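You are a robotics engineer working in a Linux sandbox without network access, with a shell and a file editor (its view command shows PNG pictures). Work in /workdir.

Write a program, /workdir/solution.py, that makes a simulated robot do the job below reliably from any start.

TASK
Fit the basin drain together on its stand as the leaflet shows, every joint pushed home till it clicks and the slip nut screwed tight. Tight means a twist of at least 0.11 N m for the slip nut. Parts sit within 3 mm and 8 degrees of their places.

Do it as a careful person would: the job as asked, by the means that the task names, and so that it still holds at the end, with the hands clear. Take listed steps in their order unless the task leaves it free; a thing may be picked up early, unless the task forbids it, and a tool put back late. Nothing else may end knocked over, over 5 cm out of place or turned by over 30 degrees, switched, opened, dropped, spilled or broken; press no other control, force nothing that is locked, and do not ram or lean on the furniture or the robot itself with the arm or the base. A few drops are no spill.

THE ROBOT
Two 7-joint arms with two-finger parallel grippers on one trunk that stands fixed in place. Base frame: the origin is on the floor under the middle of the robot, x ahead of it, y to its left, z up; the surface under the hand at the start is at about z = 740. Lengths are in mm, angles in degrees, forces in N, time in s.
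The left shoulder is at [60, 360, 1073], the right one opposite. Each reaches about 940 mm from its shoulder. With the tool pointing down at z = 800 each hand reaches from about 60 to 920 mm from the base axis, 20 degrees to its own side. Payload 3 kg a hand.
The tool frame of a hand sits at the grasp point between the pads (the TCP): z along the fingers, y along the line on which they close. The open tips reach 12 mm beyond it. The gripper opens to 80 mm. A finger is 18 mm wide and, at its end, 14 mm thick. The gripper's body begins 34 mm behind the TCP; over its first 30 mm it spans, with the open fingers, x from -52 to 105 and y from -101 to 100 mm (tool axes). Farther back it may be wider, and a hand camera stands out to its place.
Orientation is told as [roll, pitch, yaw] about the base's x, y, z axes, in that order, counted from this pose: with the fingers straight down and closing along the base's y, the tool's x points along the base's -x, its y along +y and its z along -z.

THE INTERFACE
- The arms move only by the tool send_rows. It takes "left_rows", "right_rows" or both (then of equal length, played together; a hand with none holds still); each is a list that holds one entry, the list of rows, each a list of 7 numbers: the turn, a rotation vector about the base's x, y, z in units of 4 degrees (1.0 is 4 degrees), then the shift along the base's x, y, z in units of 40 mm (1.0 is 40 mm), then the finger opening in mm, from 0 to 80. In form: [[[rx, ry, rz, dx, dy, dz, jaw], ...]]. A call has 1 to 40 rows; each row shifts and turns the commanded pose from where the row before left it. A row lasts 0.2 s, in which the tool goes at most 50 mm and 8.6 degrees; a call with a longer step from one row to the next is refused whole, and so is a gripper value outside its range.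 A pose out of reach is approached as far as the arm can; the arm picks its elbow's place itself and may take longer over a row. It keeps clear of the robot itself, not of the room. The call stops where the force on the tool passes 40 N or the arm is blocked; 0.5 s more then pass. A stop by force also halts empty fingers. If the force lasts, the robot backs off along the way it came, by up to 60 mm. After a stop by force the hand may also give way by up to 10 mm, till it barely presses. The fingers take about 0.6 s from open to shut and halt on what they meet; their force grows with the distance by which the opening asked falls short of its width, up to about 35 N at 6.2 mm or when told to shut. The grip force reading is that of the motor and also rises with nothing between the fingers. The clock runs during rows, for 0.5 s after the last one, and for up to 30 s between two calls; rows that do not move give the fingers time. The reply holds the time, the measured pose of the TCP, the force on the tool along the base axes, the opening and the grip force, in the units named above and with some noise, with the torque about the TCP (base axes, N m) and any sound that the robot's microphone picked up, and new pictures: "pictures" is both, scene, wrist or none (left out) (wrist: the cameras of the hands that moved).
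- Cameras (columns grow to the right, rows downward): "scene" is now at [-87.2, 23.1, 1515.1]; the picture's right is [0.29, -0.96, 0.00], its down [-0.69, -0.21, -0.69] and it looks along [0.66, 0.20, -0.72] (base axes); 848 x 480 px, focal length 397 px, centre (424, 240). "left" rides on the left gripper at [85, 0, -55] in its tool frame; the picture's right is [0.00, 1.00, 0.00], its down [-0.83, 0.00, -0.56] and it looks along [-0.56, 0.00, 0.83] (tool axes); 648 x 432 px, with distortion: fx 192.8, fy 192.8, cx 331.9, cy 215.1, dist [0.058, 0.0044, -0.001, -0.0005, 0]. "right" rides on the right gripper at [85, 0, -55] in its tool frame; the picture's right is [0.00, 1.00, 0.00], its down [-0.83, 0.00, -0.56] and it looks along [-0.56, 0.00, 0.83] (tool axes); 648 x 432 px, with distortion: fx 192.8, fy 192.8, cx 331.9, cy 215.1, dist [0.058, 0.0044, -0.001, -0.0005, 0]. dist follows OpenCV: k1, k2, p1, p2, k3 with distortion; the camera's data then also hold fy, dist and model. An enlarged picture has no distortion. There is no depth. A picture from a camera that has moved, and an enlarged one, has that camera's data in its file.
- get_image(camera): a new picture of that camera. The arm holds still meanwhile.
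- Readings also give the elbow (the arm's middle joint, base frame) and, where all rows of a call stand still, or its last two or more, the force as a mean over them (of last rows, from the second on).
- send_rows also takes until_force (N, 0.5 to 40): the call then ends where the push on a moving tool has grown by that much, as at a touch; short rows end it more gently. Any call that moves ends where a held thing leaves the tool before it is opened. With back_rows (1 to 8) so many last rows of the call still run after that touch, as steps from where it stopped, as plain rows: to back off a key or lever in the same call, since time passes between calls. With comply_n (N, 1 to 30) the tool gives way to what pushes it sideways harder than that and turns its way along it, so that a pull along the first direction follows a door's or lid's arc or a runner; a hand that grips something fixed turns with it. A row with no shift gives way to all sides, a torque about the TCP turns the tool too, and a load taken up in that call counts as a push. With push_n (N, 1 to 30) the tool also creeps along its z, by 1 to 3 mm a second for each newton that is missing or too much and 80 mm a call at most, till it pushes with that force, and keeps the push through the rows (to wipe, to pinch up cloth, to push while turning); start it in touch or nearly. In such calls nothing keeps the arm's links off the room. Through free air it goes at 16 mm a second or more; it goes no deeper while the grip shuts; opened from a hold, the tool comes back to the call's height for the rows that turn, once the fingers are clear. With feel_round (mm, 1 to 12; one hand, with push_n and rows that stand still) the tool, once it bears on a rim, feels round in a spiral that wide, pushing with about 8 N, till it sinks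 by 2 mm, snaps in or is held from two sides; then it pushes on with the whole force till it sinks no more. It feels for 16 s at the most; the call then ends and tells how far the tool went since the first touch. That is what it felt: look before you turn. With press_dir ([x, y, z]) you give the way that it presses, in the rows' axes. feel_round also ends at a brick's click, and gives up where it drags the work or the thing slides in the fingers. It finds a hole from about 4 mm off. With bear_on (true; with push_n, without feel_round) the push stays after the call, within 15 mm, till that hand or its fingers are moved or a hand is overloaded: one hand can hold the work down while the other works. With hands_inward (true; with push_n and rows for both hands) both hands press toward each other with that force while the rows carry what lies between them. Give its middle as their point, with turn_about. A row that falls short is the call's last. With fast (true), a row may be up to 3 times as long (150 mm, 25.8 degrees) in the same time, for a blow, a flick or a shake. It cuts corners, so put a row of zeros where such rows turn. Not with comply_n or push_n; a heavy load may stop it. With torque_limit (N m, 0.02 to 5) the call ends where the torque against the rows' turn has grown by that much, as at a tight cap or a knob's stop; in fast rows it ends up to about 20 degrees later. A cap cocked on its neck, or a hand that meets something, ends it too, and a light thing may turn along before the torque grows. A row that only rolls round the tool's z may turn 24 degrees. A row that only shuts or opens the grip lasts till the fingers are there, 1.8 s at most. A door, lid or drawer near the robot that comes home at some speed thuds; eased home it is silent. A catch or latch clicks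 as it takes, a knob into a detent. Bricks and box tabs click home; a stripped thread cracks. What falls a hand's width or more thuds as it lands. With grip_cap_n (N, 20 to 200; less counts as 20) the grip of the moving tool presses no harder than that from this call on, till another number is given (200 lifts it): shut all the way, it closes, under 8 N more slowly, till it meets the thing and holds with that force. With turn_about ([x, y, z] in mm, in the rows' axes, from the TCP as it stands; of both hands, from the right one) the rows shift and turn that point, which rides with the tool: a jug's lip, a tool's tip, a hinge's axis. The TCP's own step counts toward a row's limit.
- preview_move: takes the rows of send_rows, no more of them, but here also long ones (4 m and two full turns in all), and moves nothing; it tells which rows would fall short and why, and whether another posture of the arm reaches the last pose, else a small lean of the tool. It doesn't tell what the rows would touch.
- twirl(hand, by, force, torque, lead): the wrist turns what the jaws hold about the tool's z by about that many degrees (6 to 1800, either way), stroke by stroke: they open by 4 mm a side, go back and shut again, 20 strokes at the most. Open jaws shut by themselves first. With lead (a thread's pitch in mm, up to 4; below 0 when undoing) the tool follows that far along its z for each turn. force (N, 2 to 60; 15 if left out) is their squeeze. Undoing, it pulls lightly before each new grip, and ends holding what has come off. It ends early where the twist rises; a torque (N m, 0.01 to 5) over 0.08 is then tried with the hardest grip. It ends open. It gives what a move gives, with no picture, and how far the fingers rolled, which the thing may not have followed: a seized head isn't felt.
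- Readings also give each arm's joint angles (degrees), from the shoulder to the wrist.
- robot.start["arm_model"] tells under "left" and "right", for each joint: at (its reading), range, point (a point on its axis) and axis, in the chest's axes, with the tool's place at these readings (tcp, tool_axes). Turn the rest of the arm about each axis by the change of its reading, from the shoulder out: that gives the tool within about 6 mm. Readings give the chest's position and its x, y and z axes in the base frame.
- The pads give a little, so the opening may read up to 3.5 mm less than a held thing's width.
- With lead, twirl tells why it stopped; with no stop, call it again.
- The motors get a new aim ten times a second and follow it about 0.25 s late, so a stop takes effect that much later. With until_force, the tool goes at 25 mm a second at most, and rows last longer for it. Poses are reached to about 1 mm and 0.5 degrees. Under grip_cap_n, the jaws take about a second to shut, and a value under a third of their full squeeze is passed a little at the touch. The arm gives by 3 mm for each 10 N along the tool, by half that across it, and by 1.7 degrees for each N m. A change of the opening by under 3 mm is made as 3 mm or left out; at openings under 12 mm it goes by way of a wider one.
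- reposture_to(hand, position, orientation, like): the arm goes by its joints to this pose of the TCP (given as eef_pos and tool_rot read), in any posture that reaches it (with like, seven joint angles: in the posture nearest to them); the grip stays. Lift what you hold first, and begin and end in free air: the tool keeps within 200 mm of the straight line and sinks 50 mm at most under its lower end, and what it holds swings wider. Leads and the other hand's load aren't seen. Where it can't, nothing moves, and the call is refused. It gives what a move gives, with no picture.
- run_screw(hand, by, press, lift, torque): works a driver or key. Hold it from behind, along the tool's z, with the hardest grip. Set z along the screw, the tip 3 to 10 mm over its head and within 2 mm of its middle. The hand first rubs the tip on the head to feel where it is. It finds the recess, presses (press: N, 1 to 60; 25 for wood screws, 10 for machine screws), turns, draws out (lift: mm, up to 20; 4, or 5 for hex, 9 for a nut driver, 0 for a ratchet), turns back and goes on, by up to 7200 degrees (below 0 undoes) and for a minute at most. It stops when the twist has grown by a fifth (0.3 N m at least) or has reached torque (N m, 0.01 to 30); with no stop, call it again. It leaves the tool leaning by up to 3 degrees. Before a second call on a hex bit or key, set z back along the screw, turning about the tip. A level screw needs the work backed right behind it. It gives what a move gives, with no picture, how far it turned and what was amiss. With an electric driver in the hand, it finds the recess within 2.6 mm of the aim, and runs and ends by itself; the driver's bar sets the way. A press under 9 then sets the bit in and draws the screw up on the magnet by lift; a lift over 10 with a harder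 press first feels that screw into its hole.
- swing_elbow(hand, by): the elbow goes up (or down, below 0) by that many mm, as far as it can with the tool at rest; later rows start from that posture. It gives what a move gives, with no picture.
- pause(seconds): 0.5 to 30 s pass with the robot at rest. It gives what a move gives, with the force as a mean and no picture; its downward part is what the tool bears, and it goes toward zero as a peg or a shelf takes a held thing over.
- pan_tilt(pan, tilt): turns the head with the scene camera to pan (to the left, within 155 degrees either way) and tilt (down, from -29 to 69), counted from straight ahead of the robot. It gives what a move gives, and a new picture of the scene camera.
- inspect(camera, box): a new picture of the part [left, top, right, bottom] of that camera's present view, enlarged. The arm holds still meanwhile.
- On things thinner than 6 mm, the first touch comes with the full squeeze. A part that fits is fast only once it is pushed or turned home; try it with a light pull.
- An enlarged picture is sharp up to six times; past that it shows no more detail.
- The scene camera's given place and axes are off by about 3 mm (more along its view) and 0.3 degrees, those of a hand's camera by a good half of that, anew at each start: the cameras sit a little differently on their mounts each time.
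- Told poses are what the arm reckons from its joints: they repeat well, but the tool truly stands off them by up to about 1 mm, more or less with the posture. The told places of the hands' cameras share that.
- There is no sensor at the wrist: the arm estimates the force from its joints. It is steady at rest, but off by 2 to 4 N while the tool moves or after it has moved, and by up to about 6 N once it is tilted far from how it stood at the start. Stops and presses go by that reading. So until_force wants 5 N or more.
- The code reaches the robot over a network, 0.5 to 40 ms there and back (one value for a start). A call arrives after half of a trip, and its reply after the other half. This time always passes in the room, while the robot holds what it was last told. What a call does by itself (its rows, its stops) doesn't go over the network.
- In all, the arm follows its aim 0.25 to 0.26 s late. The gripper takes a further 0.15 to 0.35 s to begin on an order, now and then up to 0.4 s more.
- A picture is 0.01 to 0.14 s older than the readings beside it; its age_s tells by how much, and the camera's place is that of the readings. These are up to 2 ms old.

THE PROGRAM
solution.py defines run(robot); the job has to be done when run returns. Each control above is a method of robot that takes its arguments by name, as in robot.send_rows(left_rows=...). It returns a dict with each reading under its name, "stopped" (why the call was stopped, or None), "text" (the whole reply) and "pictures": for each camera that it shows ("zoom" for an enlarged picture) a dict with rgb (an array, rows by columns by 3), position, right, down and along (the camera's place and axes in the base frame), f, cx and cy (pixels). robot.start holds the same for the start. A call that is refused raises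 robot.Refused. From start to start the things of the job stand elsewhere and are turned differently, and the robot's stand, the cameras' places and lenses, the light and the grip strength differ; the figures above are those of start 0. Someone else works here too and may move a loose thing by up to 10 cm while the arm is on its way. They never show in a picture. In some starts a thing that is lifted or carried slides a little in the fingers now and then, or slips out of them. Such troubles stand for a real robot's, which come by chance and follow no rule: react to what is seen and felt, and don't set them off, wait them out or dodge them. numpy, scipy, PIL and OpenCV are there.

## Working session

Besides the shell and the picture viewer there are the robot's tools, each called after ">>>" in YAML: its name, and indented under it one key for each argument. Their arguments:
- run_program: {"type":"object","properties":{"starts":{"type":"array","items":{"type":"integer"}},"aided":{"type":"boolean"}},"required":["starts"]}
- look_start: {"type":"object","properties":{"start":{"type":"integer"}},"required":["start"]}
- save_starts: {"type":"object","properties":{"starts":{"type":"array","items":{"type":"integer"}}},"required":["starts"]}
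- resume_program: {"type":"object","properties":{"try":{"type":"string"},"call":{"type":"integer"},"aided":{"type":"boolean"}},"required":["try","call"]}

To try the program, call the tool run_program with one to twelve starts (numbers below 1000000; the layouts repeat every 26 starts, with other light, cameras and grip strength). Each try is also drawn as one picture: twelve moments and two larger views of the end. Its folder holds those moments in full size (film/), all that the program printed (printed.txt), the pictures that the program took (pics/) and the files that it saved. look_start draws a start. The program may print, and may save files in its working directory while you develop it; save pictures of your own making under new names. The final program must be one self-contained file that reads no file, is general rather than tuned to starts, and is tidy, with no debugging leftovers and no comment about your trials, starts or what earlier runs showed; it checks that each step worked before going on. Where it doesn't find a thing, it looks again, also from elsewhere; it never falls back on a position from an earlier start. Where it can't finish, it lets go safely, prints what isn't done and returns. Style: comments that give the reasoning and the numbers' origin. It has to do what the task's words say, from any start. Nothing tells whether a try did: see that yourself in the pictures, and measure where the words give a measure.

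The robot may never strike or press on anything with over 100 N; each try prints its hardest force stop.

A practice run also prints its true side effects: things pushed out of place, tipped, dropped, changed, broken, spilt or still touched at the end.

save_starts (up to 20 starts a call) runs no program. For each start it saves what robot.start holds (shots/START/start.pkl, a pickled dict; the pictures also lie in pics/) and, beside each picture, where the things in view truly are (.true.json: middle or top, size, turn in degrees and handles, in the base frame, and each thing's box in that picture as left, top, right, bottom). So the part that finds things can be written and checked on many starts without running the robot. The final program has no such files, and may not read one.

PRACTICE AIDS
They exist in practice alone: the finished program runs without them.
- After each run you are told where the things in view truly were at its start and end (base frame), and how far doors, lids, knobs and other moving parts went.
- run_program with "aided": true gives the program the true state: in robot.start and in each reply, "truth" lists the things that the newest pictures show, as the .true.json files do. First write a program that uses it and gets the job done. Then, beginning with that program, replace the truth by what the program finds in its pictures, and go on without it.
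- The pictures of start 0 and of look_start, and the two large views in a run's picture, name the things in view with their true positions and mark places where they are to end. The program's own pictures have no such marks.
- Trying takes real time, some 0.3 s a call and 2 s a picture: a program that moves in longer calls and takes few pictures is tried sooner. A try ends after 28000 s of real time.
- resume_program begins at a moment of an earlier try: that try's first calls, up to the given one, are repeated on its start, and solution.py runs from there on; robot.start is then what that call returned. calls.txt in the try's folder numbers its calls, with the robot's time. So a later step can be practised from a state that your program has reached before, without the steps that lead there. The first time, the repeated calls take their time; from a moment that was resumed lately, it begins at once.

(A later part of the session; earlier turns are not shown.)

```bash
cd /workdir/dev; cat e_job.py | sed -n 420,860p
```

```text
        self.set_jaws(hand, min(80.0, self.width(hand) + 16))
        self.move(hand, backed(self.tool(hand), BACK_OFF))
        self.retreats.pop(hand, None)

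    def back_away(self):
        """Brings the hands out from among things; a carried part stays in its hand."""
        for hand in sorted(self.retreats, reverse=True):
            if not self.carries(hand) and self.jaws[hand] == 0 and self.width(hand) > 10:
                self.set_jaws(hand, min(80.0, self.width(hand) + 16))
            self.move(hand, self.retreats.pop(hand), pace=8)

    # ---- taking a part

    def stand_slides(self, by, *but):
        """Whether the stand has room to be drawn that far."""
        feet = place(self.at['stand'], np.mgrid[-70:276:23, -65:66:26, 15:16].reshape(3, -1).T)
        swept = np.vstack([feet + share * by for share in np.linspace(1, 0, int(norm(by) / 35), endpoint=False)])
        return self.others('stand', *but).distance(swept).min() > 8 and swept[:, 0].min() > self.front - 20

    def stand_places(self, name):
        """Where the stand may be for this joint, with a cost.  For a level one it can be drawn toward the right arm, and back."""
        stand = self.at['stand']
        pulls = [(stand @ turn(EZ, angle))[:3, 0] * by for angle in (0, -25, -50) for by in (36, 71, 106) if JOINTS[name].level]
        return [(stand, 0.0)] + [(moved(stand, by), 0.5 + norm(by) / 100) for by in pulls if self.stand_slides(by, name)]

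    def rate_fits(self, hand, name, rate_at):
        """For each place of the stand: that place, and what rate_at(arm, room, seat, stations) says with its cost added."""
        joint = JOINTS[name]
        for stand, extra in self.stand_places(name) if hand == 'right' or not joint.level else ():  # the left one holds the stand
            room = self.room(hand, name, 'stand', also=[self.parts['stand'].shape.at(stand)], slack=SLACK if self.load else 0.0)
            stations = functools.partial(fit_stations, way=stand[:3, :3] @ joint.way, depth=joint.depth)
            costs, *rest = rate_at(self.arms[hand], room, stand @ joint.seat, stations)
            yield stand, costs + extra, *rest

    def fit_costs(self, hand, name):
        """What it costs that hand to fit the part, for each kind of grasp."""
        grasps = grasps_of(name)
        rated = self.rate_fits(hand, name, lambda arm, room, seat, stations: rate_grasps(arm, room, grasps, seat[None], stations))
        return grasps.by_kind(np.min([np.full(len(grasps.poses), np.inf)] + [costs[0] for _, costs, _ in rated], axis=0))

    def plan(self, name, to_fit=True, drag=False):
        """Where nothing can be done with all the room wanted, some of that is given up."""
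        for self.slack in (0.0, SLACK):
            costs = {hand: self.fit_costs(hand, name) if to_fit else np.zeros(grasps_of(name).kinds.max() + 1) for hand in HANDS}
            if any(np.isfinite(costs[hand]).any() for hand in HANDS):
                rooms = {hand: self.room(hand, name) for hand in HANDS}
                plan = (plan_drag if drag else plan_pick)(self.arms, rooms, name, self.at[name], costs, self.front)
                if plan:
                    return plan
        return None

    def make_way(self, name):
        """Where no grasp serves: clears away the nearest loose part if those are to blame, else draws the part or the stand aside."""
        def clear_away(drag):
            loose = {part: self.at.pop(part) for part in list(self.at) if part in JOINTS and part != name}
            blocked = self.plan(name, drag=drag)
            self.at.update(loose)
            ends = place(np.array([self.at[name], self.at['stand'] @ JOINTS[name].seat]), PARTS[name].middle[None])[:, 0]
            for part in sorted(loose, key=lambda part: PARTS[part].shape.at(loose[part]).distance(ends).min()) if blocked else ():
                if part not in self.cleared and self.plan(part, to_fit=False):
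                    self.cleared.add(part)
                    self.take(part, to_fit=False)
                    self.put_down()
                    return True
            return False

        if not (clear_away(False) or self.stand_aside(name, False) or self.drag(name) or clear_away(True) or self.stand_aside(name, True)):
            raise Trouble(f'no way to take the {name}')
        self.survey()

    def drag(self, name):
        """Draws the part with the fingertips to where it is better placed; False if that can't be done."""
        plan = self.plan(name, drag=True)
        if plan is None:
            return False
        hand, hold, pull, posture = plan
        self.set_jaws(hand, ASTRIDE)
        self.travel(hand, posture)
        self.see_part(hand, name)
        self.approach(hand, moved(self.at[name] @ hold, 20 * EZ), HOVER - 30)
        self.move(hand, moved(self.at[name] @ hold, -8 * EZ), pace=2, until_force=5)
        self.rows(hand, 2, shift_by=-2 * EZ)  # some 10 N; held at that height, the arm can't sink if the tips slide off
        self.rows(hand, 40, shift_by=pull)
        self.retreats[hand] = moved(self.tool(hand), 45 * EZ)
        self.at[name] = moved(self.at[name], pull)
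        self.back_away()
        return True

    def stand_aside(self, name, drag):
        """The drain may keep the arm from a part that fell behind it: draws the stand nearer if that helps."""
        stand = self.at['stand']
        for by in np.array([[-80, 0, 0], [-140, 0, 0], [-110, 110, 0], [-110, -110, 0], [-30, 170, 0]]) if 'tee' in self.fitted else ():
            if self.stand_slides(by):
                self.at['stand'] = moved(stand, by)
                helps = self.plan(name, drag=drag)
                self.at['stand'] = stand
                if helps:
                    self.slide_stand(by)
                    return True
        return False

    def take(self, name, to_fit=True):
        """Picks the part up.  Where that grasp doesn't serve to fit it, gives the poses to put it down in."""
        grasps = grasps_of(name)
        for _ in range(6):
            self.need(name)
            plan = self.plan(name, to_fit)
            if plan is None:
                self.make_way(name)
                continue
            hand, index, posture, places = plan
            width = grasps.widths[index]
            self.park(other(hand))
            self.set_jaws(hand, open_for(width))
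            self.travel(hand, posture)
            self.see_part(hand, name)
            tool = self.at[name] @ grasps.poses[index]
            shift_by, turn_by = gap(self.tool(hand), backed(tool, HOVER))
            costs = rate(self.arms[hand], self.room(hand, name, slack=SLACK), pick_stations(tool[None], width))[0]
            if norm(shift_by) < 25 and norm(turn_by) < 12 and np.isfinite(costs[0]):
                break
        else:
            raise Trouble(f'no settled way to take the {name}')
        self.approach(hand, tool)
        self.grip(hand, width)
        self.load = Load(hand, name, inv(self.tool(hand)) @ self.at.pop(name), width)
        del self.retreats[hand]
        self.move(hand, moved(self.tool(hand), 40 * EZ), pace=10)
        self.see_hold()
        return places

    def put_down(self, places=None):
        """Sets the load down in the first of the poses that the arm manages well, or wherever there is room."""
        load, hand = self.load, self.load.hand
        room = self.room(hand, slack=SLACK)
        anywhere = places is None
        if anywhere:
            places = np.concatenate(list(spare_places(room, load.part, self.front)))
        alike = grasps_of(load.name).alike
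        tools = (places[:, None] @ alike).reshape(-1, 4, 4) @ inv(load.hold)
        costs, postures = rate(self.arms[hand], room, pick_stations(moved(tools, (8 if anywhere else 2) * EZ), load.width)[::-1])
        costs += np.repeat(np.linspace(0, 1.5, len(places)), len(alike))
        if not np.isfinite(costs).any():
            if anywhere:
                raise Trouble(f'no place to put the {load.name} down')
            return self.put_down()
        goal = tools[costs.argmin()] @ load.hold
        self.travel(hand, postures[costs.argmin()])
        self.see_hold()
        tool = load.part.nearest(goal, self.carried()) @ inv(load.hold)
        if not self.move(hand, moved(tool, 12 * EZ), pace=5, until_force=10):
            self.move(hand, moved(tool, -8 * EZ), pace=2, until_force=5)
        self.at[load.name] = goal
        self.let_go(hand)
        self.park(hand)

    # ---- fitting it

    def steady_stand(self, by, keep_clear=()):
        """The left hand takes the tee, as the stand slides at 5 N, and draws the stand that far."""
        grasps, tee = grasps_of('tee'), self.fitted['tee']
        room = self.room('left', also=[Balls(balls - [*by, -10]) for balls in keep_clear])

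        def stations(tools, width):  # where the stand has been drawn to, only the arm's reach and its wrist count
            wrist = hand_balls(width)[-3:]
            return pick_stations(tools, width)[:3] + [(backed(moved(tools, by), back), wrist) for back in (0, BACK_OFF)]

        costs, postures = rate_grasps(self.arms['left'], room, grasps, (self.at['stand'] @ tee)[None], stations)
        index = (costs[0] + np.abs(grasps.poses[:, 2, 3] - 7.2) / 60).argmin()  # best at the height of the push
        if np.isinf(costs[0, index]):
            raise Trouble('no way to hold the stand')
        self.set_jaws('left', open_for(grasps.widths[index]))
        self.travel('left', postures[0, index])
        self.see_stand('left', place(tee, PARTS['tee'].skin))
        self.approach('left', self.at['stand'] @ tee @ grasps.poses[index])
        self.grip('left', grasps.widths[index])
        self.draw_stand(by)

    def draw_stand(self, by):
        """Slides the stand, which the left hand holds."""
        if norm(by) > 20:
            was = self.tool('left')
            self.move('left', moved(was, by), pace=5, until_force=20)
            by = gap(was, self.tool('left'))[0] * [1, 1, 0]
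            self.at['stand'], self.retreats['left'] = moved(self.at['stand'], by), moved(self.retreats['left'], by)
            self.drawn += by

    def slide_stand(self, by):
        if norm(by) > 20:
            self.steady_stand(by)
            self.let_go('left')

    def vantage(self, tool, posture):
        """A posture near the tool's pose from which its camera sees the joint past the load and the fingers."""
        load, hand = self.load, self.load.hand
        stand, seated = self.parts['stand'].shape.at(self.at['stand']), load.part.shape.at(self.at['stand'] @ JOINTS[load.name].seat)
        steps = np.array([tool[:3, :3] @ [0, side, -back] + up * EZ
                          for back in (0, 70, 140) for side in (0, -60, 60, -110, 110) for up in (25, 60)])
        tools = moved(np.tile(tool, (len(steps), 1, 1)), steps)
        postures, free = self.arms[hand].solve(tools, posture)
        room = self.room(hand)
        free &= room.clearance(self.arms[hand].balls(postures)[1]) > 0
        for share in (0.25, 0.5, 0.75, 1.0):  # the way from there to the joint is straight
            free &= room.around(moved(tools, (share - 1) * steps), self.hand_balls(hand)) > 8 * share

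        def in_sight(i):
            camera = tools[i] @ self.mounts[hand]
            P = stand.outline(camera[:3, 3])[0]
            P = P[seated.distance(P) < 35]
            q = place(inv(camera), P)
            screen = (hand_shape(load.width) + load.part.shape.at(load.hold)).at(tools[i]) + self.others('stand')
            seen = (np.abs(q[:, :2]) < q[:, 2:] * [1.3, 0.9]).all(1) & ~screen.hides(P, camera[:3, 3])
            return seen.mean() - (norm(steps[i]) + 3 * steps[i] @ self.arms[hand].whim[0]) / 600

        return postures[max(np.flatnonzero(free), key=in_sight, default=0)]

    def bring(self):
        """Carries the load to where its hand sees the joint; False if it can't be fitted as it is held."""
        load, hand = self.load, self.load.hand

        def rate_at(arm, room, seat, stations):
            path = stations(seat @ grasps_of(load.name).alike @ inv(load.hold), load.width)
            return *rate(arm, room, path), np.array([tools for tools, _ in path])

        options = [(costs.min(), stand, postures[costs.argmin()], paths[:, costs.argmin()])
                   for stand, costs, postures, paths in self.rate_fits(hand, load.name, rate_at)]
        cost, stand, posture, path = min(options, key=lambda option: option[0], default=(np.inf, None, None, None))
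        if np.isinf(cost):
            return False
        if JOINTS[load.name].level:
            self.park(hand)
            self.steady_stand(gap(self.at['stand'], stand)[0], self.balls(hand, self.arms[hand].solve(path, posture)[0]))
        self.travel(hand, self.vantage(path[0], posture))
        return True

    def line_up(self, seat, way):
        """Holds the load before its joint; gives the tool's pose at home, and whether the load had shifted in the fingers."""
        load, hand = self.load, self.load.hand
        for looks in range(4):
            home = load.part.nearest(seat, self.carried()) @ inv(load.hold)
            if not self.arms[hand].solve(moved(home, (GIVE - 2 * SLACK) * way)[None], self.joints(hand))[1][0]:
                raise Trouble(f'the joint is out of reach as the {load.name} sits in the fingers')
            self.retreats.setdefault(hand, self.tool(hand))
            if self.move(hand, moved(home, -(JOINTS[load.name].depth + STAND_OFF) * way), pace=12, until_force=20):
                raise Trouble(f'the {load.name} met something on its way')
            self.retreats[hand] = self.tool(hand)
            if self.see_hold():
                return load.part.nearest(seat, self.carried()) @ inv(load.hold), looks > 0
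        raise Trouble(f'the {load.name} does not keep still in the fingers')

    def feel_in(self, seat, way):
        """Feels for the way in by light touches, which drag nothing sideways; gives the tool's pose at home.

        The part may shift in the fingers meanwhile, so it is looked at again after every five
        touches, and when it sticks half way.
        """
        load, hand, depth = self.load, self.load.hand, JOINTS[self.load.name].depth
        across = unit(np.cross(way, seat[:3, 3] - (self.tool(hand) @ self.mounts[hand])[:3, 3]))
        k, stuck = 0, False
        for _ in TOUCHES:
            if k % 5 == 0 or stuck:
                home, shifted = self.line_up(seat, way)
                if shifted:  # then the last touches told nothing
                    k, stuck = k - 3 if k > 5 else 0, False
            load.tried, aim = True, moved(home, TOUCHES[k] @ [np.cross(across, way), across])
            self.move(hand, moved(aim, -(depth + 4) * way), pace=5)
            self.aim(hand, moved(aim, -(depth + 4) * way), 0.8 if k else 0.5)
            self.move(hand, moved(aim, 2 * way), pace=0.8, until_force=6)  # faster, and the lag would add 10 N
            short = gap(self.tool(hand), home)[0] @ way
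            if short < (depth - 5 if stuck else 7):
                return home
            stuck = short < depth - 5
            k += not stuck
        raise Trouble(f'the {load.name} found no way in')

    def click(self, home, way):
        """Pushes till the joint clicks and stays so; tells whether it did."""
        load, hand = self.load, self.load.hand

        def is_fast():
            return self.heard.rfind('snap') > self.heard.rfind('pop')

        for attempt in range(3):
            if attempt:  # let go, the part finds the socket's line; and taken higher, the fingertips can't be what bears
                self.set_jaws(hand, self.width(hand) + 8)
                self.move(hand, moved(self.tool(hand), -2 * way))
                self.grip(hand, load.width)
                self.load, load.hold = load, inv(self.tool(hand)) @ moved(self.tool(hand) @ load.hold, 2 * way)
            for force in (18, 30, 30):  # a joint takes up to 25 N, and friction some more
                if not is_fast():
                    self.press(hand, way, force, 8)
            if attempt and not is_fast():
                self.rows(hand, 4, shift_by=2 * way)  # up to 7 N more
            self.press(hand, way, 5, 8)  # else the arm would spring forward when the fingers open
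            if is_fast() or gap(self.tool(hand), home)[0] @ way > 5 + 2 * attempt:  # jammed that far out, it would fall if let go
                break
        return is_fast()

    def push_home(self):
        load, hand, joint = self.load, self.load.hand, JOINTS[self.load.name]
        self.see_hold()
        seat = self.see_joint(hand, load.name)  # joint and load are seen with one camera held one way, so that its errors cancel
        way = (seat @ inv(joint.seat))[:3, :3] @ joint.way
        self.heard = ''
        home = self.feel_in(seat, way)

        def short_by():
            return gap(self.tool(hand), home)[0] @ way

        self.retreats[hand] = moved(self.tool(hand), (short_by() - joint.depth - STAND_OFF) * way)
        for _ in range(5) if load.name == 'tee' and 'snap' not in self.heard else ():
            astray = gap(self.tool(hand), home)[1][2]
            if abs(astray) > 0.2:
                self.move(hand, turn(EZ, astray, self.carried()[:3, 3]) @ self.tool(hand))
        if load.name == 'tailpiece':  # it has no click, but a ledge stops it
            self.press(hand, way, 8, 10)
        if not (self.click(home, way) if joint.clicks else load.name == 'slip nut' or abs(short_by()) < 4):
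            raise Trouble(f'the {load.name} did not go home')
        self.attach(load.name, NUT_LOOSE if load.name == 'slip nut' else joint.seat)
        self.let_go(hand)
        if load.name == 'tailpiece':
            self.see_tailpiece(hand)
        if joint.level:
            self.park(hand)
            self.draw_stand(-self.drawn)
            self.let_go('left')

    def see_tailpiece(self, hand):
        """Checks that it stands on the ledge; if it stands higher, it is a loose part again."""
        part, seat = PARTS['tailpiece'], self.at['stand'] @ JOINTS['tailpiece'].seat
        view = self.look(hand, place(seat, part.skin), 20)
        rest = self.assembly('tailpiece').at(self.at['stand'])
        T, edges = settle(view, part.shape, seat, (2, 2, 6, 2, 2, 2), rest, 6.0)
        if edges < 0.45 or T[2, 3] > seat[2, 3] + 5:
            self.attach('tailpiece', None)
            if edges >= 0.45:
                self.at['tailpiece'] = T
            raise Trouble('the tailpiece does not stand in the adapter')

    def fit(self, name):
        if self.load:  # if it did not go in though no shift shows, or again and again, the bench sets it straight
            self.load.failures += 1
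            if self.load.name != name or self.load.failures > 2 or self.load.tried and self.see_hold():
                self.put_down()
        for _ in range(4):
            places = None if self.load else self.take(name)
            if places is None and self.bring():
                return self.push_home()
            self.put_down(places)
        raise Trouble(f'no grasp serves to fit the {name}')

    # ---- screwing the nut down

    def see_nut(self, hand):
        """Refines the stand's pose, and tells how far the nut has gone down the thread."""
        nut = PARTS['slip nut']
        view = self.see_stand(hand, place(NUT_LOOSE, nut.skin), turned=4.0)
        rest = make_stand(self.assembly('slip nut')).shape.at(self.at['stand'])
        fits = [settle(view, nut.shape, self.at['stand'] @ NUT_LOOSE @ shift(-down * EZ), (0.5, 0.5, 5, 0.3, 0.3, 0.1), rest, 4.0)
                for down in (0, NUT_TRAVEL / 2, NUT_TRAVEL)]
        T, edges = max(fits, key=lambda result: result[1])
        if edges < 0.4:
            raise Trouble('the slip nut is not on its thread')
        self.attach('slip nut', shift([*NUT_LOOSE[:2, 3], (inv(self.at['stand']) @ T)[2, 3]]))
        return NUT_LOOSE[2, 3] - self.fitted['slip nut'][2, 3]

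    def wind(self, hand, first, arc, down):
        """Turns the nut on by some 300 degrees, in strokes from the pose first less down; tells whether it came tight.

        The torque's reading wanders by up to 0.3 N m, so a rise of 0.4 N m is at least the 0.11 asked.
        It counts only where it stops two strokes running at their outset.  They are slow, as the stop
        comes 0.25 s late, and from about 1 N m on the stand turns along.
        """
        axis, stalls, turned = NUT_AHEAD * EZ, 0, 0.0
        self.approach(hand, moved(first, -down * EZ))
        for _ in range(300 // arc + 4):
            self.grip(hand, 54)
            start = self.tool(hand)
            stopped = self.move(hand, turn(EZ, -arc, place(start, axis[None])[0]) @ start, spin=2, about=axis, torque_limit=0.4)
            angle = norm(gap(start, self.tool(hand))[1])
            turned, stalls = turned + angle, stalls + 1 if stopped and angle < 12 else 0
            self.set_jaws(hand, NUT_OPEN)
            self.move(hand, moved(first, -min(down + NUT_PITCH * turned / 360, NUT_TRAVEL) * EZ), about=axis)
            if stalls == 2 or turned > 280 and not stopped:
                break
        self.back_away()
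        return stalls == 2

    def tighten(self):
        def centre():  # high on the nut: the adapter's collar below is just as wide
            return place(self.at['stand'] @ NUT_LOOSE, np.zeros((1, 3)))[0] * [1, 1, 0] + (BENCH_Z + NUT_LOOSE[2, 3] + 14) * EZ

        stand = make_stand(self.assembly('slip nut')).shape.at(self.at['stand'])
        for self.slack in (0.0, SLACK):
            plan = plan_strokes(self.arms, {hand: self.room(hand, 'stand', also=[stand]) for hand in HANDS}, centre())
            if plan:
                break
        else:
            raise Trouble('no way to turn the slip nut')
        hand, first, arc, posture = plan
        was, stalled = centre(), False
        self.travel(hand, posture)
        for _ in range(8):  # the strokes nudge the stand, so it is looked at again and again
            self.set_jaws(hand, 72)
            down = float(np.clip(self.see_nut(hand), 0, NUT_TRAVEL))
            if stalled and down > NUT_TRAVEL - 2.5:
                return
            stalled = self.wind(hand, moved(first, centre() - was), arc, down)
        raise Trouble('the slip nut did not come tight')

    # ---- the whole

    def persist(self, step, tries=8):
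        """Does a step after a fresh look at the bench, again if need be; gives what stands in its way, or None."""
        chance = np.random.default_rng(0)
        for failures in range(tries):
            for arm in self.arms.values():  # one failure may be bad luck; after two, other grasps and views are tried
                arm.whim = chance.normal(0, 0.35, (3, 3)) * (failures > 1)
            try:
                self.back_away()
                self.survey()
                return step()
            except Trouble as trouble:
                last = trouble
        return last


def run(robot):
    job = Job(robot)
    steps = [(f'fit the {name}', functools.partial(job.fit, name)) for name in JOINTS]
    steps.insert(list(JOINTS).index('slip nut') + 1, ('tighten the slip nut', job.tighten))
    steps.append(('put the stand back', lambda: job.slide_stand(-job.drawn)))
    for done, (_, step) in enumerate(steps):
        trouble = job.persist(step)
        if trouble:
            print(f'Stopped, as {trouble}.  Not done:', '; '.join(words for words, _ in steps[done:]))
            break
    job.persist(lambda: job.load and job.put_down(), tries=2)
```

```bash
cd /workdir/dev; cat d_plan.py
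```

```text
# --------------------------------------------------------------------------------------- planning

class Joint:
    """A part's seat in the stand's frame, the way it goes there, onto what, and how far it is from first touch to home."""

    def __init__(self, seat, way, onto, depth=SOCKET, clicks=True):
        self.seat, self.way, self.onto, self.depth, self.clicks, self.level = seat, way, onto, depth, clicks, way[2] == 0

    def mouth(self, part):
        """The point of the joint's axis at which the part's leading end first touches."""
        return self.seat[:3, 3] + self.way * ((part.skin @ self.seat[:3, :3].T @ self.way).max() - self.depth)


# In the leaflet's order.  Each seat follows from the one before, the parts' lengths and the depth of a socket.
JOINTS = {
    'medium pipe': Joint(shift([0, 0, 67]), -EZ, 'stand'),
    'tee': Joint(shift([0, 0, 142]), -EZ, 'medium pipe'),
    'long pipe': Joint(shift([94, 0, 149.2]) @ turn(EY, 90), -EX, 'tee'),
    'trap': Joint(shift([126, 0, 149.2]), -EX, 'long pipe'),
    'adapter': Joint(shift([243, 0, 109.1]), -EZ, 'trap'),
    'tailpiece': Joint(shift([243, 0, 170]), -EZ, 'adapter', 40, clicks=False),
    'slip nut': Joint(shift([243, 0, 190]), -EZ, 'tailpiece', 22, clicks=False),  # from there it falls onto the thread
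    'short pipe': Joint(shift([0, 0, 208]), -EZ, 'tee'),
    'cap': Joint(shift([0, 0, 221]), -EZ, 'short pipe', 16),
}
NUT_LOOSE = shift([243, 0, 150])  # where the nut comes to rest on the thread
NUT_PITCH, NUT_TRAVEL = 2.2, 6.5  # it seats after three turns
NUT_AHEAD, NUT_OPEN = 4.0, 64.0   # the pads' middle lies that far beyond the TCP; the opening clears the ribs by 4.5 mm
ASTRIDE = 22.0    # with that opening the fingertips sit astride a part that lies, and on the rim of one that stands
STAND_OFF = 22.0  # between two parts while the hand looks at their joint
HOVER = 85.0      # the hand looks at a part from this far back: there its camera's axis meets the fingers'
LEAN = 100.0      # how far from straight down the fingers may point
SECOND_GRASP = 2.5  # what putting a part down in between costs; 1 is about a joint at the end of its range
SLACK = 2.5       # what a plan may be off when its part has been measured again
GIVE = 15.0       # to push with 30 N an arm has to aim that far beyond home, as it gives, and so does one that holds the stand
BACK_OFF = 50.0   # then the fingers are clear of what they let go

# Where to feel for a joint, which takes a part that is up to 0.9 mm off: spots 1.25 mm apart, the likeliest first.
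# The first number is along the camera's line of sight, where it errs half as much again as across it.
TOUCHES = sorted((1.25 * np.array([i + j / 2, 0.87 * j]) for i in range(-6, 7) for j in range(-3, 4)), key=lambda p: norm(p / [1.5, 1]))[:36]


def backed(T, by):
    return T @ shift(-by * EZ)


def open_for(width):
    return min(80.0, width + 20.0)


def balls_at(T, balls):
    return np.concatenate([place(T, balls[:, :3]), np.broadcast_to(balls[:, 3:], (len(T), len(balls), 1))], 2)


class Balls:
    """An arm in one posture, as a thing in the other's way."""

    def __init__(self, balls):
        self.middles, self.radii = balls[:, :3], balls[:, 3]

    def skin(self):
        return np.vstack([self.middles - self.radii[:, None], self.middles + self.radii[:, None]])

    def distance(self, P):
        return (cdist(P, self.middles) - self.radii).min(1)


class Room:
    """What an arm must keep clear of: things (Shape or Balls), the wall on the left, and the bench.

    slack: how much of the room wanted may be given up.
    """

    def __init__(self, things, wall=np.inf, slack=0.0, floor=BENCH_Z):
        self.wall, self.slack, self.floor = wall, slack, floor - slack
        self.things = [(thing, skin.min(0), skin.max(0)) for thing in things for skin in [thing.skin()]]

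    def clearance(self, balls):
        """For n sets of balls (n x m x 4), the room that each has; what is over 30 mm is not told apart."""
        P, r = balls[..., :3].reshape(-1, 3), balls[..., 3].ravel()
        room = np.minimum(self.wall - P[:, 1] - r, 30)
        lowest, highest = np.ascontiguousarray(P.T - r - 30), np.ascontiguousarray(P.T + r + 30)
        for thing, low, high in self.things:
            near = np.flatnonzero((lowest < high[:, None]).all(0) & (highest > low[:, None]).all(0))
            room[near] = np.minimum(room[near], thing.distance(P[near]) - r[near])
        room = np.minimum(room + self.slack, 5 * (P[:, 2] - r - self.floor))  # the bench's height is surer than the rest
        return room.reshape(balls.shape[:2]).min(1)

    def around(self, T, balls):
        """The room that the balls have when carried to each of the poses T; in batches, to spare the memory."""
        return np.concatenate([self.clearance(balls_at(some, balls)) for some in np.array_split(T, 1 + len(T) // 100)])


class Grasps:
    """All ways to hold a part, as the tool's poses in its frame, and the widths.

    Grasps of one kind differ only by a spin or a reversal that leaves the part looking the same.
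    """

    def __init__(self, part):
        # The pads' middle is 4 mm beyond the TCP.  The trap has only one hold, and lies far out: it needs more choice.
        step, backs = (7.5, (4, 9)) if part is PARTS['trap'] else (15, (3,))
        steps = np.arange(0, 360, step)
        poses, widths, touches, alone = [], [], [], Room([part.shape], floor=-np.inf)
        for point, axis, width in part.holds:
            y = square_to(axis)[0]
            first = pose(np.column_stack([np.cross(y, axis), y, axis]), point)
            tools = np.array([first @ turn(EZ, a) for a in steps])[:, None] @ np.array([turn(EY, a) for a in steps])
            tools = np.array([backed(tools, back) for back in backs]).reshape(-1, 4, 4)
            for back, opening in ((0, width + 2), (0, open_for(width)), (20, open_for(width)), (40, open_for(width))):
                tools = tools[alone.around(backed(tools, back), hand_balls(opening)) > 0]
            poses.append(tools)
            widths += [width] * len(tools)
            line = point + np.outer(np.arange(-15.5, 16), axis)
            line = place(inv(tools), line[part.shape.distance(line + (width / 2 - 1) * y) < 0])
            touches.append((np.abs(line[..., ::2] - [0, 4]) < 9).all(2).sum(1))
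        self.poses, self.widths = np.concatenate(poses), np.array(widths)
        self.risks = 1.5 * ramp(np.concatenate(touches), 13, 8)  # a pad that touches along less than 13 mm may lose the part
        sight = unit(part.middle - place(self.poses, HAND_CAMERA[None])[:, 0])
        self.risks += 1.5 * ramp(np.degrees(np.arccos(np.abs(sight[:, 2]))), 33, 20)  # seen end on, it hardly shows how it leans
        self.kinds = np.arange(len(self.poses))
        self.alike = np.eye(4)[None]
        if part.is_round:
            traits = self.poses[:, 2] * (np.sign(self.poses[:, 2, 3:]) if part.reversible else 1)
            self.kinds = np.unique(np.round(traits, 2) + 0.0, axis=0, return_inverse=True)[1].ravel()
            self.alike = np.array([turn(EZ, a) @ end for a in steps for end in [UPRIGHT, UPSIDE_DOWN][:1 + part.reversible]])

    def by_kind(self, costs):
        """The least cost of each kind, along the last axis."""
        best = np.full((self.kinds.max() + 1, *costs.shape[:-1]), np.inf)
        np.minimum.at(best, self.kinds, costs.T)
        return best.T

    def over_bench(self, T):
        """Which grasps the bench itself allows on the part at T."""
        tools = T @ self.poses
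        return (Room([]).around(tools, hand_balls(open_for(self.widths.min()))) > 0) & (-tools[:, 2, 2] > np.cos(np.radians(LEAN)))


@functools.cache
def grasps_of(name):
    return Grasps(PARTS[name])


@functools.cache
def load_balls(part):
    """Points on the part, some 10 mm apart at the least."""
    skin = part.skin[np.unique(np.round(part.skin / 14), axis=0, return_index=True)[1]]
    return np.hstack([skin, np.zeros((len(skin), 1))])


def rate(arm, room, stations):
    """The cost of n ways of doing a thing (inf: can't be done), and the arm's posture at the first station of each.

    stations: the tool's poses (n x 4 x 4) and its balls, for each place that the hand goes through
    in straight moves.
    """
    down = -stations[0][0][:, 2, 2]
    costs, postures = np.full(len(down), np.inf), np.zeros((len(down), 7))
    live = np.flatnonzero(down > np.cos(np.radians(LEAN)))
    gaps = np.full(len(down), 30.0)
    for tools, balls in stations[::-1]:
        if len(live):
            gaps[live] = np.minimum(gaps[live], room.around(tools[live], balls))
            live = live[gaps[live] > 0]
    strain, Q = np.zeros(len(down)), None
    for tools, _ in stations:
        if not len(live):
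            return costs, postures
        first = Q is None
        Q, reached = arm.solve(tools[live], Q)
        if first:
            postures[live] = Q
        gaps[live] = np.minimum(gaps[live], room.clearance(arm.balls(Q)[1]))
        strain[live] = np.maximum(strain[live], arm.strain(Q)[0])
        good = reached & (gaps[live] > 0)
        live, Q = live[good], Q[good]
    whims = (stations[0][0][:, :3, :3] * arm.whim).sum((1, 2))
    costs[live] = (strain + 1.5 * np.exp(-gaps.clip(0) / 5) + 0.6 * (1 - down) + whims)[live]
    return costs, postures


def pick_stations(tools, width):
    """Looking, coming in, and lifted; putting a part down is the same backwards."""
    wide = hand_balls(open_for(width))
    return [(backed(tools, HOVER), wide), (backed(tools, HOVER / 2), wide), (tools, wide), (moved(tools, 40 * EZ), hand_balls(width))]


def fit_stations(tools, width, way, depth):
    """Looking at the joint, half way, home, pushing, let go and backed off."""
    shut, loose = hand_balls(width - 1), hand_balls(width + 14)
    far = -(depth + STAND_OFF) * way
    return [(moved(tools, far), shut), (moved(tools, far / 2), shut), (tools, shut), (moved(tools, GIVE * way), shut[-3:]),
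            (tools, loose), (backed(tools, BACK_OFF / 2), loose), (backed(tools, BACK_OFF), loose)]


def rate_grasps(arm, room, grasps, places, stations, tried=True):
    """rate() for the grasps of a part (columns) at each of some places (rows)."""
    costs, postures = np.full((len(places), len(grasps.poses)), np.inf), np.zeros((len(places), len(grasps.poses), 7))
    for width in np.unique(grasps.widths):
        these = (grasps.widths == width) & tried
        tools = places[:, None] @ grasps.poses[these]
        found = rate(arm, room, stations(tools.reshape(-1, 4, 4), width))
        costs[:, these], postures[:, these] = found[0].reshape(tools.shape[:2]), found[1].reshape(*tools.shape[:2], 7)
    return costs + grasps.risks, postures


def spare_places(room, part, front):
    """For each of the part's rests, poses to put it down in: at the clearest spot of each strip of the bench."""
    spots = []
    for y in np.arange(-220, room.wall - 200, 150):
        grid = np.mgrid[front + part.size:800:15, y:y + 150:15, 0:1].reshape(3, -1).T
        free = np.min([shape.distance(grid + (BENCH_Z + 20) * EZ) for shape, _, _ in room.things], axis=0)
        spots.append(grid[(np.minimum(free, part.size + 80) - 0.12 * grid[:, 0]).argmax()])  # near is better than far
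    for lies in part.lies(30):
        places = np.array([moved(lie, spot) for spot in spots for lie in lies])
        yield places[room.around(moved(places, 8 * EZ), load_balls(part)) > 15]


def via_bench(arms, rooms, name, front, before, after):
    """Ways to put the part down and take it anew: the places, and for each hand the cost by place and kind of grasp.

    before, after: for each hand and kind of grasp, the cost up to the put-down, and from the new pick on.
    """
    part, grasps = PARTS[name], grasps_of(name)

    def at_places(hand, places, flat, elsewhere):
        """For some 30 of the kinds, spread over the cheaper ones: what they cost at each place, and elsewhere."""
        kinds = np.unique(grasps.kinds[flat & np.isfinite(elsewhere[grasps.kinds])])
        kinds = kinds[np.argsort(elsewhere[kinds])][:90]
        tried = flat & np.isin(grasps.kinds, kinds[::1 + len(kinds) // 35])
        return grasps.by_kind(rate_grasps(arms[hand], rooms[hand], grasps, places, pick_stations, tried)[0]) + elsewhere

    found, costs = [], {hand: [] for hand in arms}
    for rest, places in zip(part.rests, spare_places(rooms['left'], part, front)):
        flat = grasps.over_bench(rest)
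        if any(np.isfinite(before[hand][grasps.kinds[flat]]).any() for hand in arms):
            onward = np.min([at_places(hand, places, flat, after[hand]).min(1) for hand in arms], axis=0)
            onward += SECOND_GRASP + (part.is_round and abs(rest[2, 2]) < 0.9)  # on its side it may roll
            found.append(places[np.isfinite(onward)])
            for hand in arms:
                costs[hand].append(at_places(hand, found[-1], flat, before[hand]) + onward[np.isfinite(onward), None])
    nowhere = np.full((1, grasps.kinds.max() + 1), np.inf)
    return np.concatenate(found + [UPRIGHT[None]]), {hand: np.vstack(costs[hand] + [nowhere]) for hand in arms}


def plan_pick(arms, rooms, name, T, fit_costs, front):
    """Chooses how to take the part that lies at T: (hand, grasp, posture at the hover, poses to put it down in).

    fit_costs tells for each hand what it costs to fit the part in each kind of grasp.  Where no
    grasp serves both for taking and for fitting, the part is put down another way in between.
    """
    grasps = grasps_of(name)
    picks, postures = {}, {}
    for hand, arm in arms.items():
        (picks[hand],), (postures[hand],) = rate_grasps(arm, rooms[hand], grasps, T[None], pick_stations)
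    takes = {hand: grasps.by_kind(picks[hand]) for hand in arms}
    if np.isinf(list(takes.values())).all():
        return None

    def by_way_of_bench(after):
        places, costs = via_bench(arms, rooms, name, front, takes, after)
        return [(table.min(), hand, kind, places[np.argsort(table[:, kind])[:min(6, np.isfinite(table[:, kind]).sum())]])
                for hand, table in costs.items() for kind in [table.min(0).argmin()]]

    plans = [(costs.min(), hand, costs.argmin(), None) for hand in arms for costs in [takes[hand] + fit_costs[hand]]]
    if min(plan[0] for plan in plans) > SECOND_GRASP:
        plans += by_way_of_bench(fit_costs)
    if min(plan[0] for plan in plans) == np.inf:  # twice, then: the first time just to bring other grasps within reach
        anyhow = grasps.by_kind(np.where(grasps.over_bench(T), 0, np.inf))
        later = via_bench(arms, rooms, name, front, dict.fromkeys(arms, anyhow), fit_costs)[1]
        plans += by_way_of_bench({hand: later[hand].min(0) for hand in arms})
    cost, hand, kind, places = min(plans, key=lambda plan: plan[0])
    index = np.where(grasps.kinds == kind, picks[hand], np.inf).argmin()
    return None if np.isinf(cost) else (hand, index, postures[hand][index], places)


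def plan_strokes(arms, rooms, centre):
    """Chooses how to turn the nut about the point centre: (hand, first pose of the tool, arc, posture at the hover).

    The tailpiece stands 65 mm proud of the nut, and the gripper's body begins 34 mm behind the
    pads.  So the hand can't come from above and roll: it comes from the side and swings round.
    """
    tools = np.array([shift(centre) @ turn(EZ, a) @ pose(TOOL_DOWN) @ turn(EY, lean) @ shift(-NUT_AHEAD * EZ)
                      for lean in (-82, -74, -66, 66, 74, 82) for a in np.arange(0, 360, 7.5)])
    balls, plans = hand_balls(NUT_OPEN), []
    for hand, arm in arms.items():
        for arc in (90, 75, 60, 45, 30):
            swung = [turn(EZ, -a, centre) @ tools for a in range(0, arc + 1, 15)]
            path = [backed(tools, HOVER), backed(tools, HOVER / 2), *swung, *(moved(T, -NUT_TRAVEL * EZ) for T in swung[::-1])]
            costs, postures = rate(arm, rooms[hand], [(T, balls) for T in path])
            plans.append((costs.min() + 120 / arc, hand, tools[costs.argmin()], arc, postures[costs.argmin()]))
    cost, *plan = min(plans, key=lambda plan: plan[0])
    return None if np.isinf(cost) else plan


def plan_drag(arms, rooms, name, T, fit_costs, front):
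    """Chooses how to draw the part at T to where it can be taken, with the fingertips pressing on it or just behind it.

    Gives (hand, the tool's pose in the part's frame, the pull, posture at the hover).
    """
    part, grasps, balls = PARTS[name], grasps_of(name), hand_balls(ASTRIDE)
    middle, skin, alone = place(T, part.middle[None])[0], place(T, part.skin), Room([part.shape.at(T)], floor=BENCH_Z - 1)
    leaning = np.array([shift([*middle[:2], skin[:, 2].max()]) @ turn(EZ, a) @ pose(TOOL_DOWN) @ turn(EY, lean) @ turn(EZ, roll) @ shift(-13 * EZ)
                        for lean in (0, 15, 30, 42, 54, 66) for a in range(0, 360 if lean else 1, 15) for roll in range(0, 360, 15)])
    leaning = {hand: leaning[np.argsort(rate(arm, rooms[hand], [(leaning, balls)])[0])[:50]] for hand, arm in arms.items()}

    def lowered(tools, way):
        """The poses let down onto the part or the bench, and a cost: the tips should hook it from behind, and from both sides."""
        tools = moved(tools, 16 * EZ)
        for drop in [8] * 12 + [4, 2, 1, 0.5]:
            tools = moved(tools, np.outer(alone.around(moved(tools, -drop * EZ), balls) > 0, -drop * EZ))
        ahead, *sides = (ramp(alone.around(moved(tools, 6 * d), balls), 0, -4) for d in (way, np.cross(EZ, way), np.cross(way, EZ)))
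        return tools, 2 * (1 - ahead) + 1.5 * (1 - np.minimum(*sides))

    def room_at(poses):
        return rooms['left'].around(moved(poses, 8 * EZ), load_balls(part))

    def worth(end):
        """What taking the part costs there; where that can't be done yet, nearer and freer is better."""
        takes = {hand: grasps.by_kind(rate_grasps(arms[hand], rooms[hand], grasps, end[None], pick_stations)[0][0]) for hand in arms}
        distance = min(norm(end[:2, 3] - arm.points[0, :2]) for arm in arms.values())
        return min((distance - room_at(end[None])[0]) / 20, *((takes[hand] + np.minimum(fit_costs[hand], 2 * SECOND_GRASP)).min() for hand in arms))

    plans = [(np.inf,)]
    for way in (turn(EZ, angle)[:3, 0] for angle in range(0, 360, 20)):
        behind = ((middle - skin) @ way).max()
        starts = functools.cache(lambda hand: lowered(np.concatenate([moved(leaning[hand], -back * way) for back in (0, 0.7 * behind, behind + 14)]), way))
        for by in (35, 70, 120, 190):
            pull = by * way
            swept = np.array([moved(T, far * way) for far in range(by, 0, -15)])
            if room_at(swept).min() < min(room_at(T[None])[0] - 1, 4) or middle[0] + pull[0] < front + part.size / 2:
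                break
            then = functools.cache(lambda: worth(moved(T, pull)) + by / 100)
            for hand, arm in arms.items():
                tools, doubts = starts(hand)
                path = [moved(backed(tools, back), 20 * EZ) for back in (HOVER - 20, 0)]
                path += [moved(tools, far * way) for far in np.linspace(0, by, 2 + by // 20)] + [moved(tools, pull + 40 * EZ)]
                costs, postures = rate(arm, rooms[hand], [(poses, balls) for poses in path])
                best = (costs + doubts).argmin()
                if np.isfinite(costs[best]):
                    plans.append((costs[best] + doubts[best] + then(), hand, inv(T) @ tools[best], pull, postures[best]))
            if plans[-1][0] < 12:
                break
    cost, *plan = min(plans, key=lambda plan: plan[0])
    return None if np.isinf(cost) else plan


def find_route(arm, room, start, goal, balls):
    """Postures that lead from start to goal by straight moves of the joints, or None.  balls: the hand and its load."""
    def sweep(Q):
        tools, links = arm.balls(Q)
        return tools[:, :3, 3], np.minimum(room.clearance(links), room.around(tools, balls))

    ends, spare = sweep(np.array([start, goal]))

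    def is_free(a, b):
        spots, gaps = sweep(np.linspace(a, b, 3 + int(np.abs(b - a).max() / 1.5)))
        # The room wanted, but near either end only what is there.
        return (gaps >= np.minimum((spare - 2 + wanted / 120 * cdist(spots, ends)).min(1), wanted)).all()

    def ways_out(q):
        """Postures that the arm gets to freely from q, each with a cost; straight up is cheapest."""
        T = arm.chain(q[None])[0][0]
        out = (T[:3, 3] - arm.points[0]) * [1, 1, 0]
        up = EZ - 0.3 * ramp(norm(out), 600, 720) * unit(out)  # a hand that is far out also has to come nearer
        steps = [by * up for by in (50, 110, 200)]
        steps += [by * way + height * up for way in (-T[:3, 2], -EX, EX, -EY, EY) for by, height in ((70, 70), (160, 30))]
        postures = arm.solve(np.array([moved(T, step) for step in steps]), q)[0]
        return [(0, q)] + [(step[2] + 3 * norm(step[:2]), p) for step, p in zip(steps, postures) if is_free(q, p)]

    scatter = np.random.default_rng(0)
    for wanted in (18, 8):
        if is_free(start, goal):
            return [goal]
        lasts = ways_out(goal)
        pairs = sorted(((h + k, a, b) for h, a in ways_out(start) for k, b in lasts), key=lambda pair: pair[0])
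        for _, a, b in pairs:
            if is_free(a, b):
                return [a, b, goal]
        for _ in range(150):
            _, a, b = pairs[scatter.integers(len(pairs))]
            detour = np.clip((a + b) / 2 + scatter.normal(0, 20, 7) - 15 * np.eye(7)[1], *arm.limits.T)  # the shoulder raised
            if is_free(a, detour) and is_free(detour, b):
                return [a, detour, b, goal]
    return None
```

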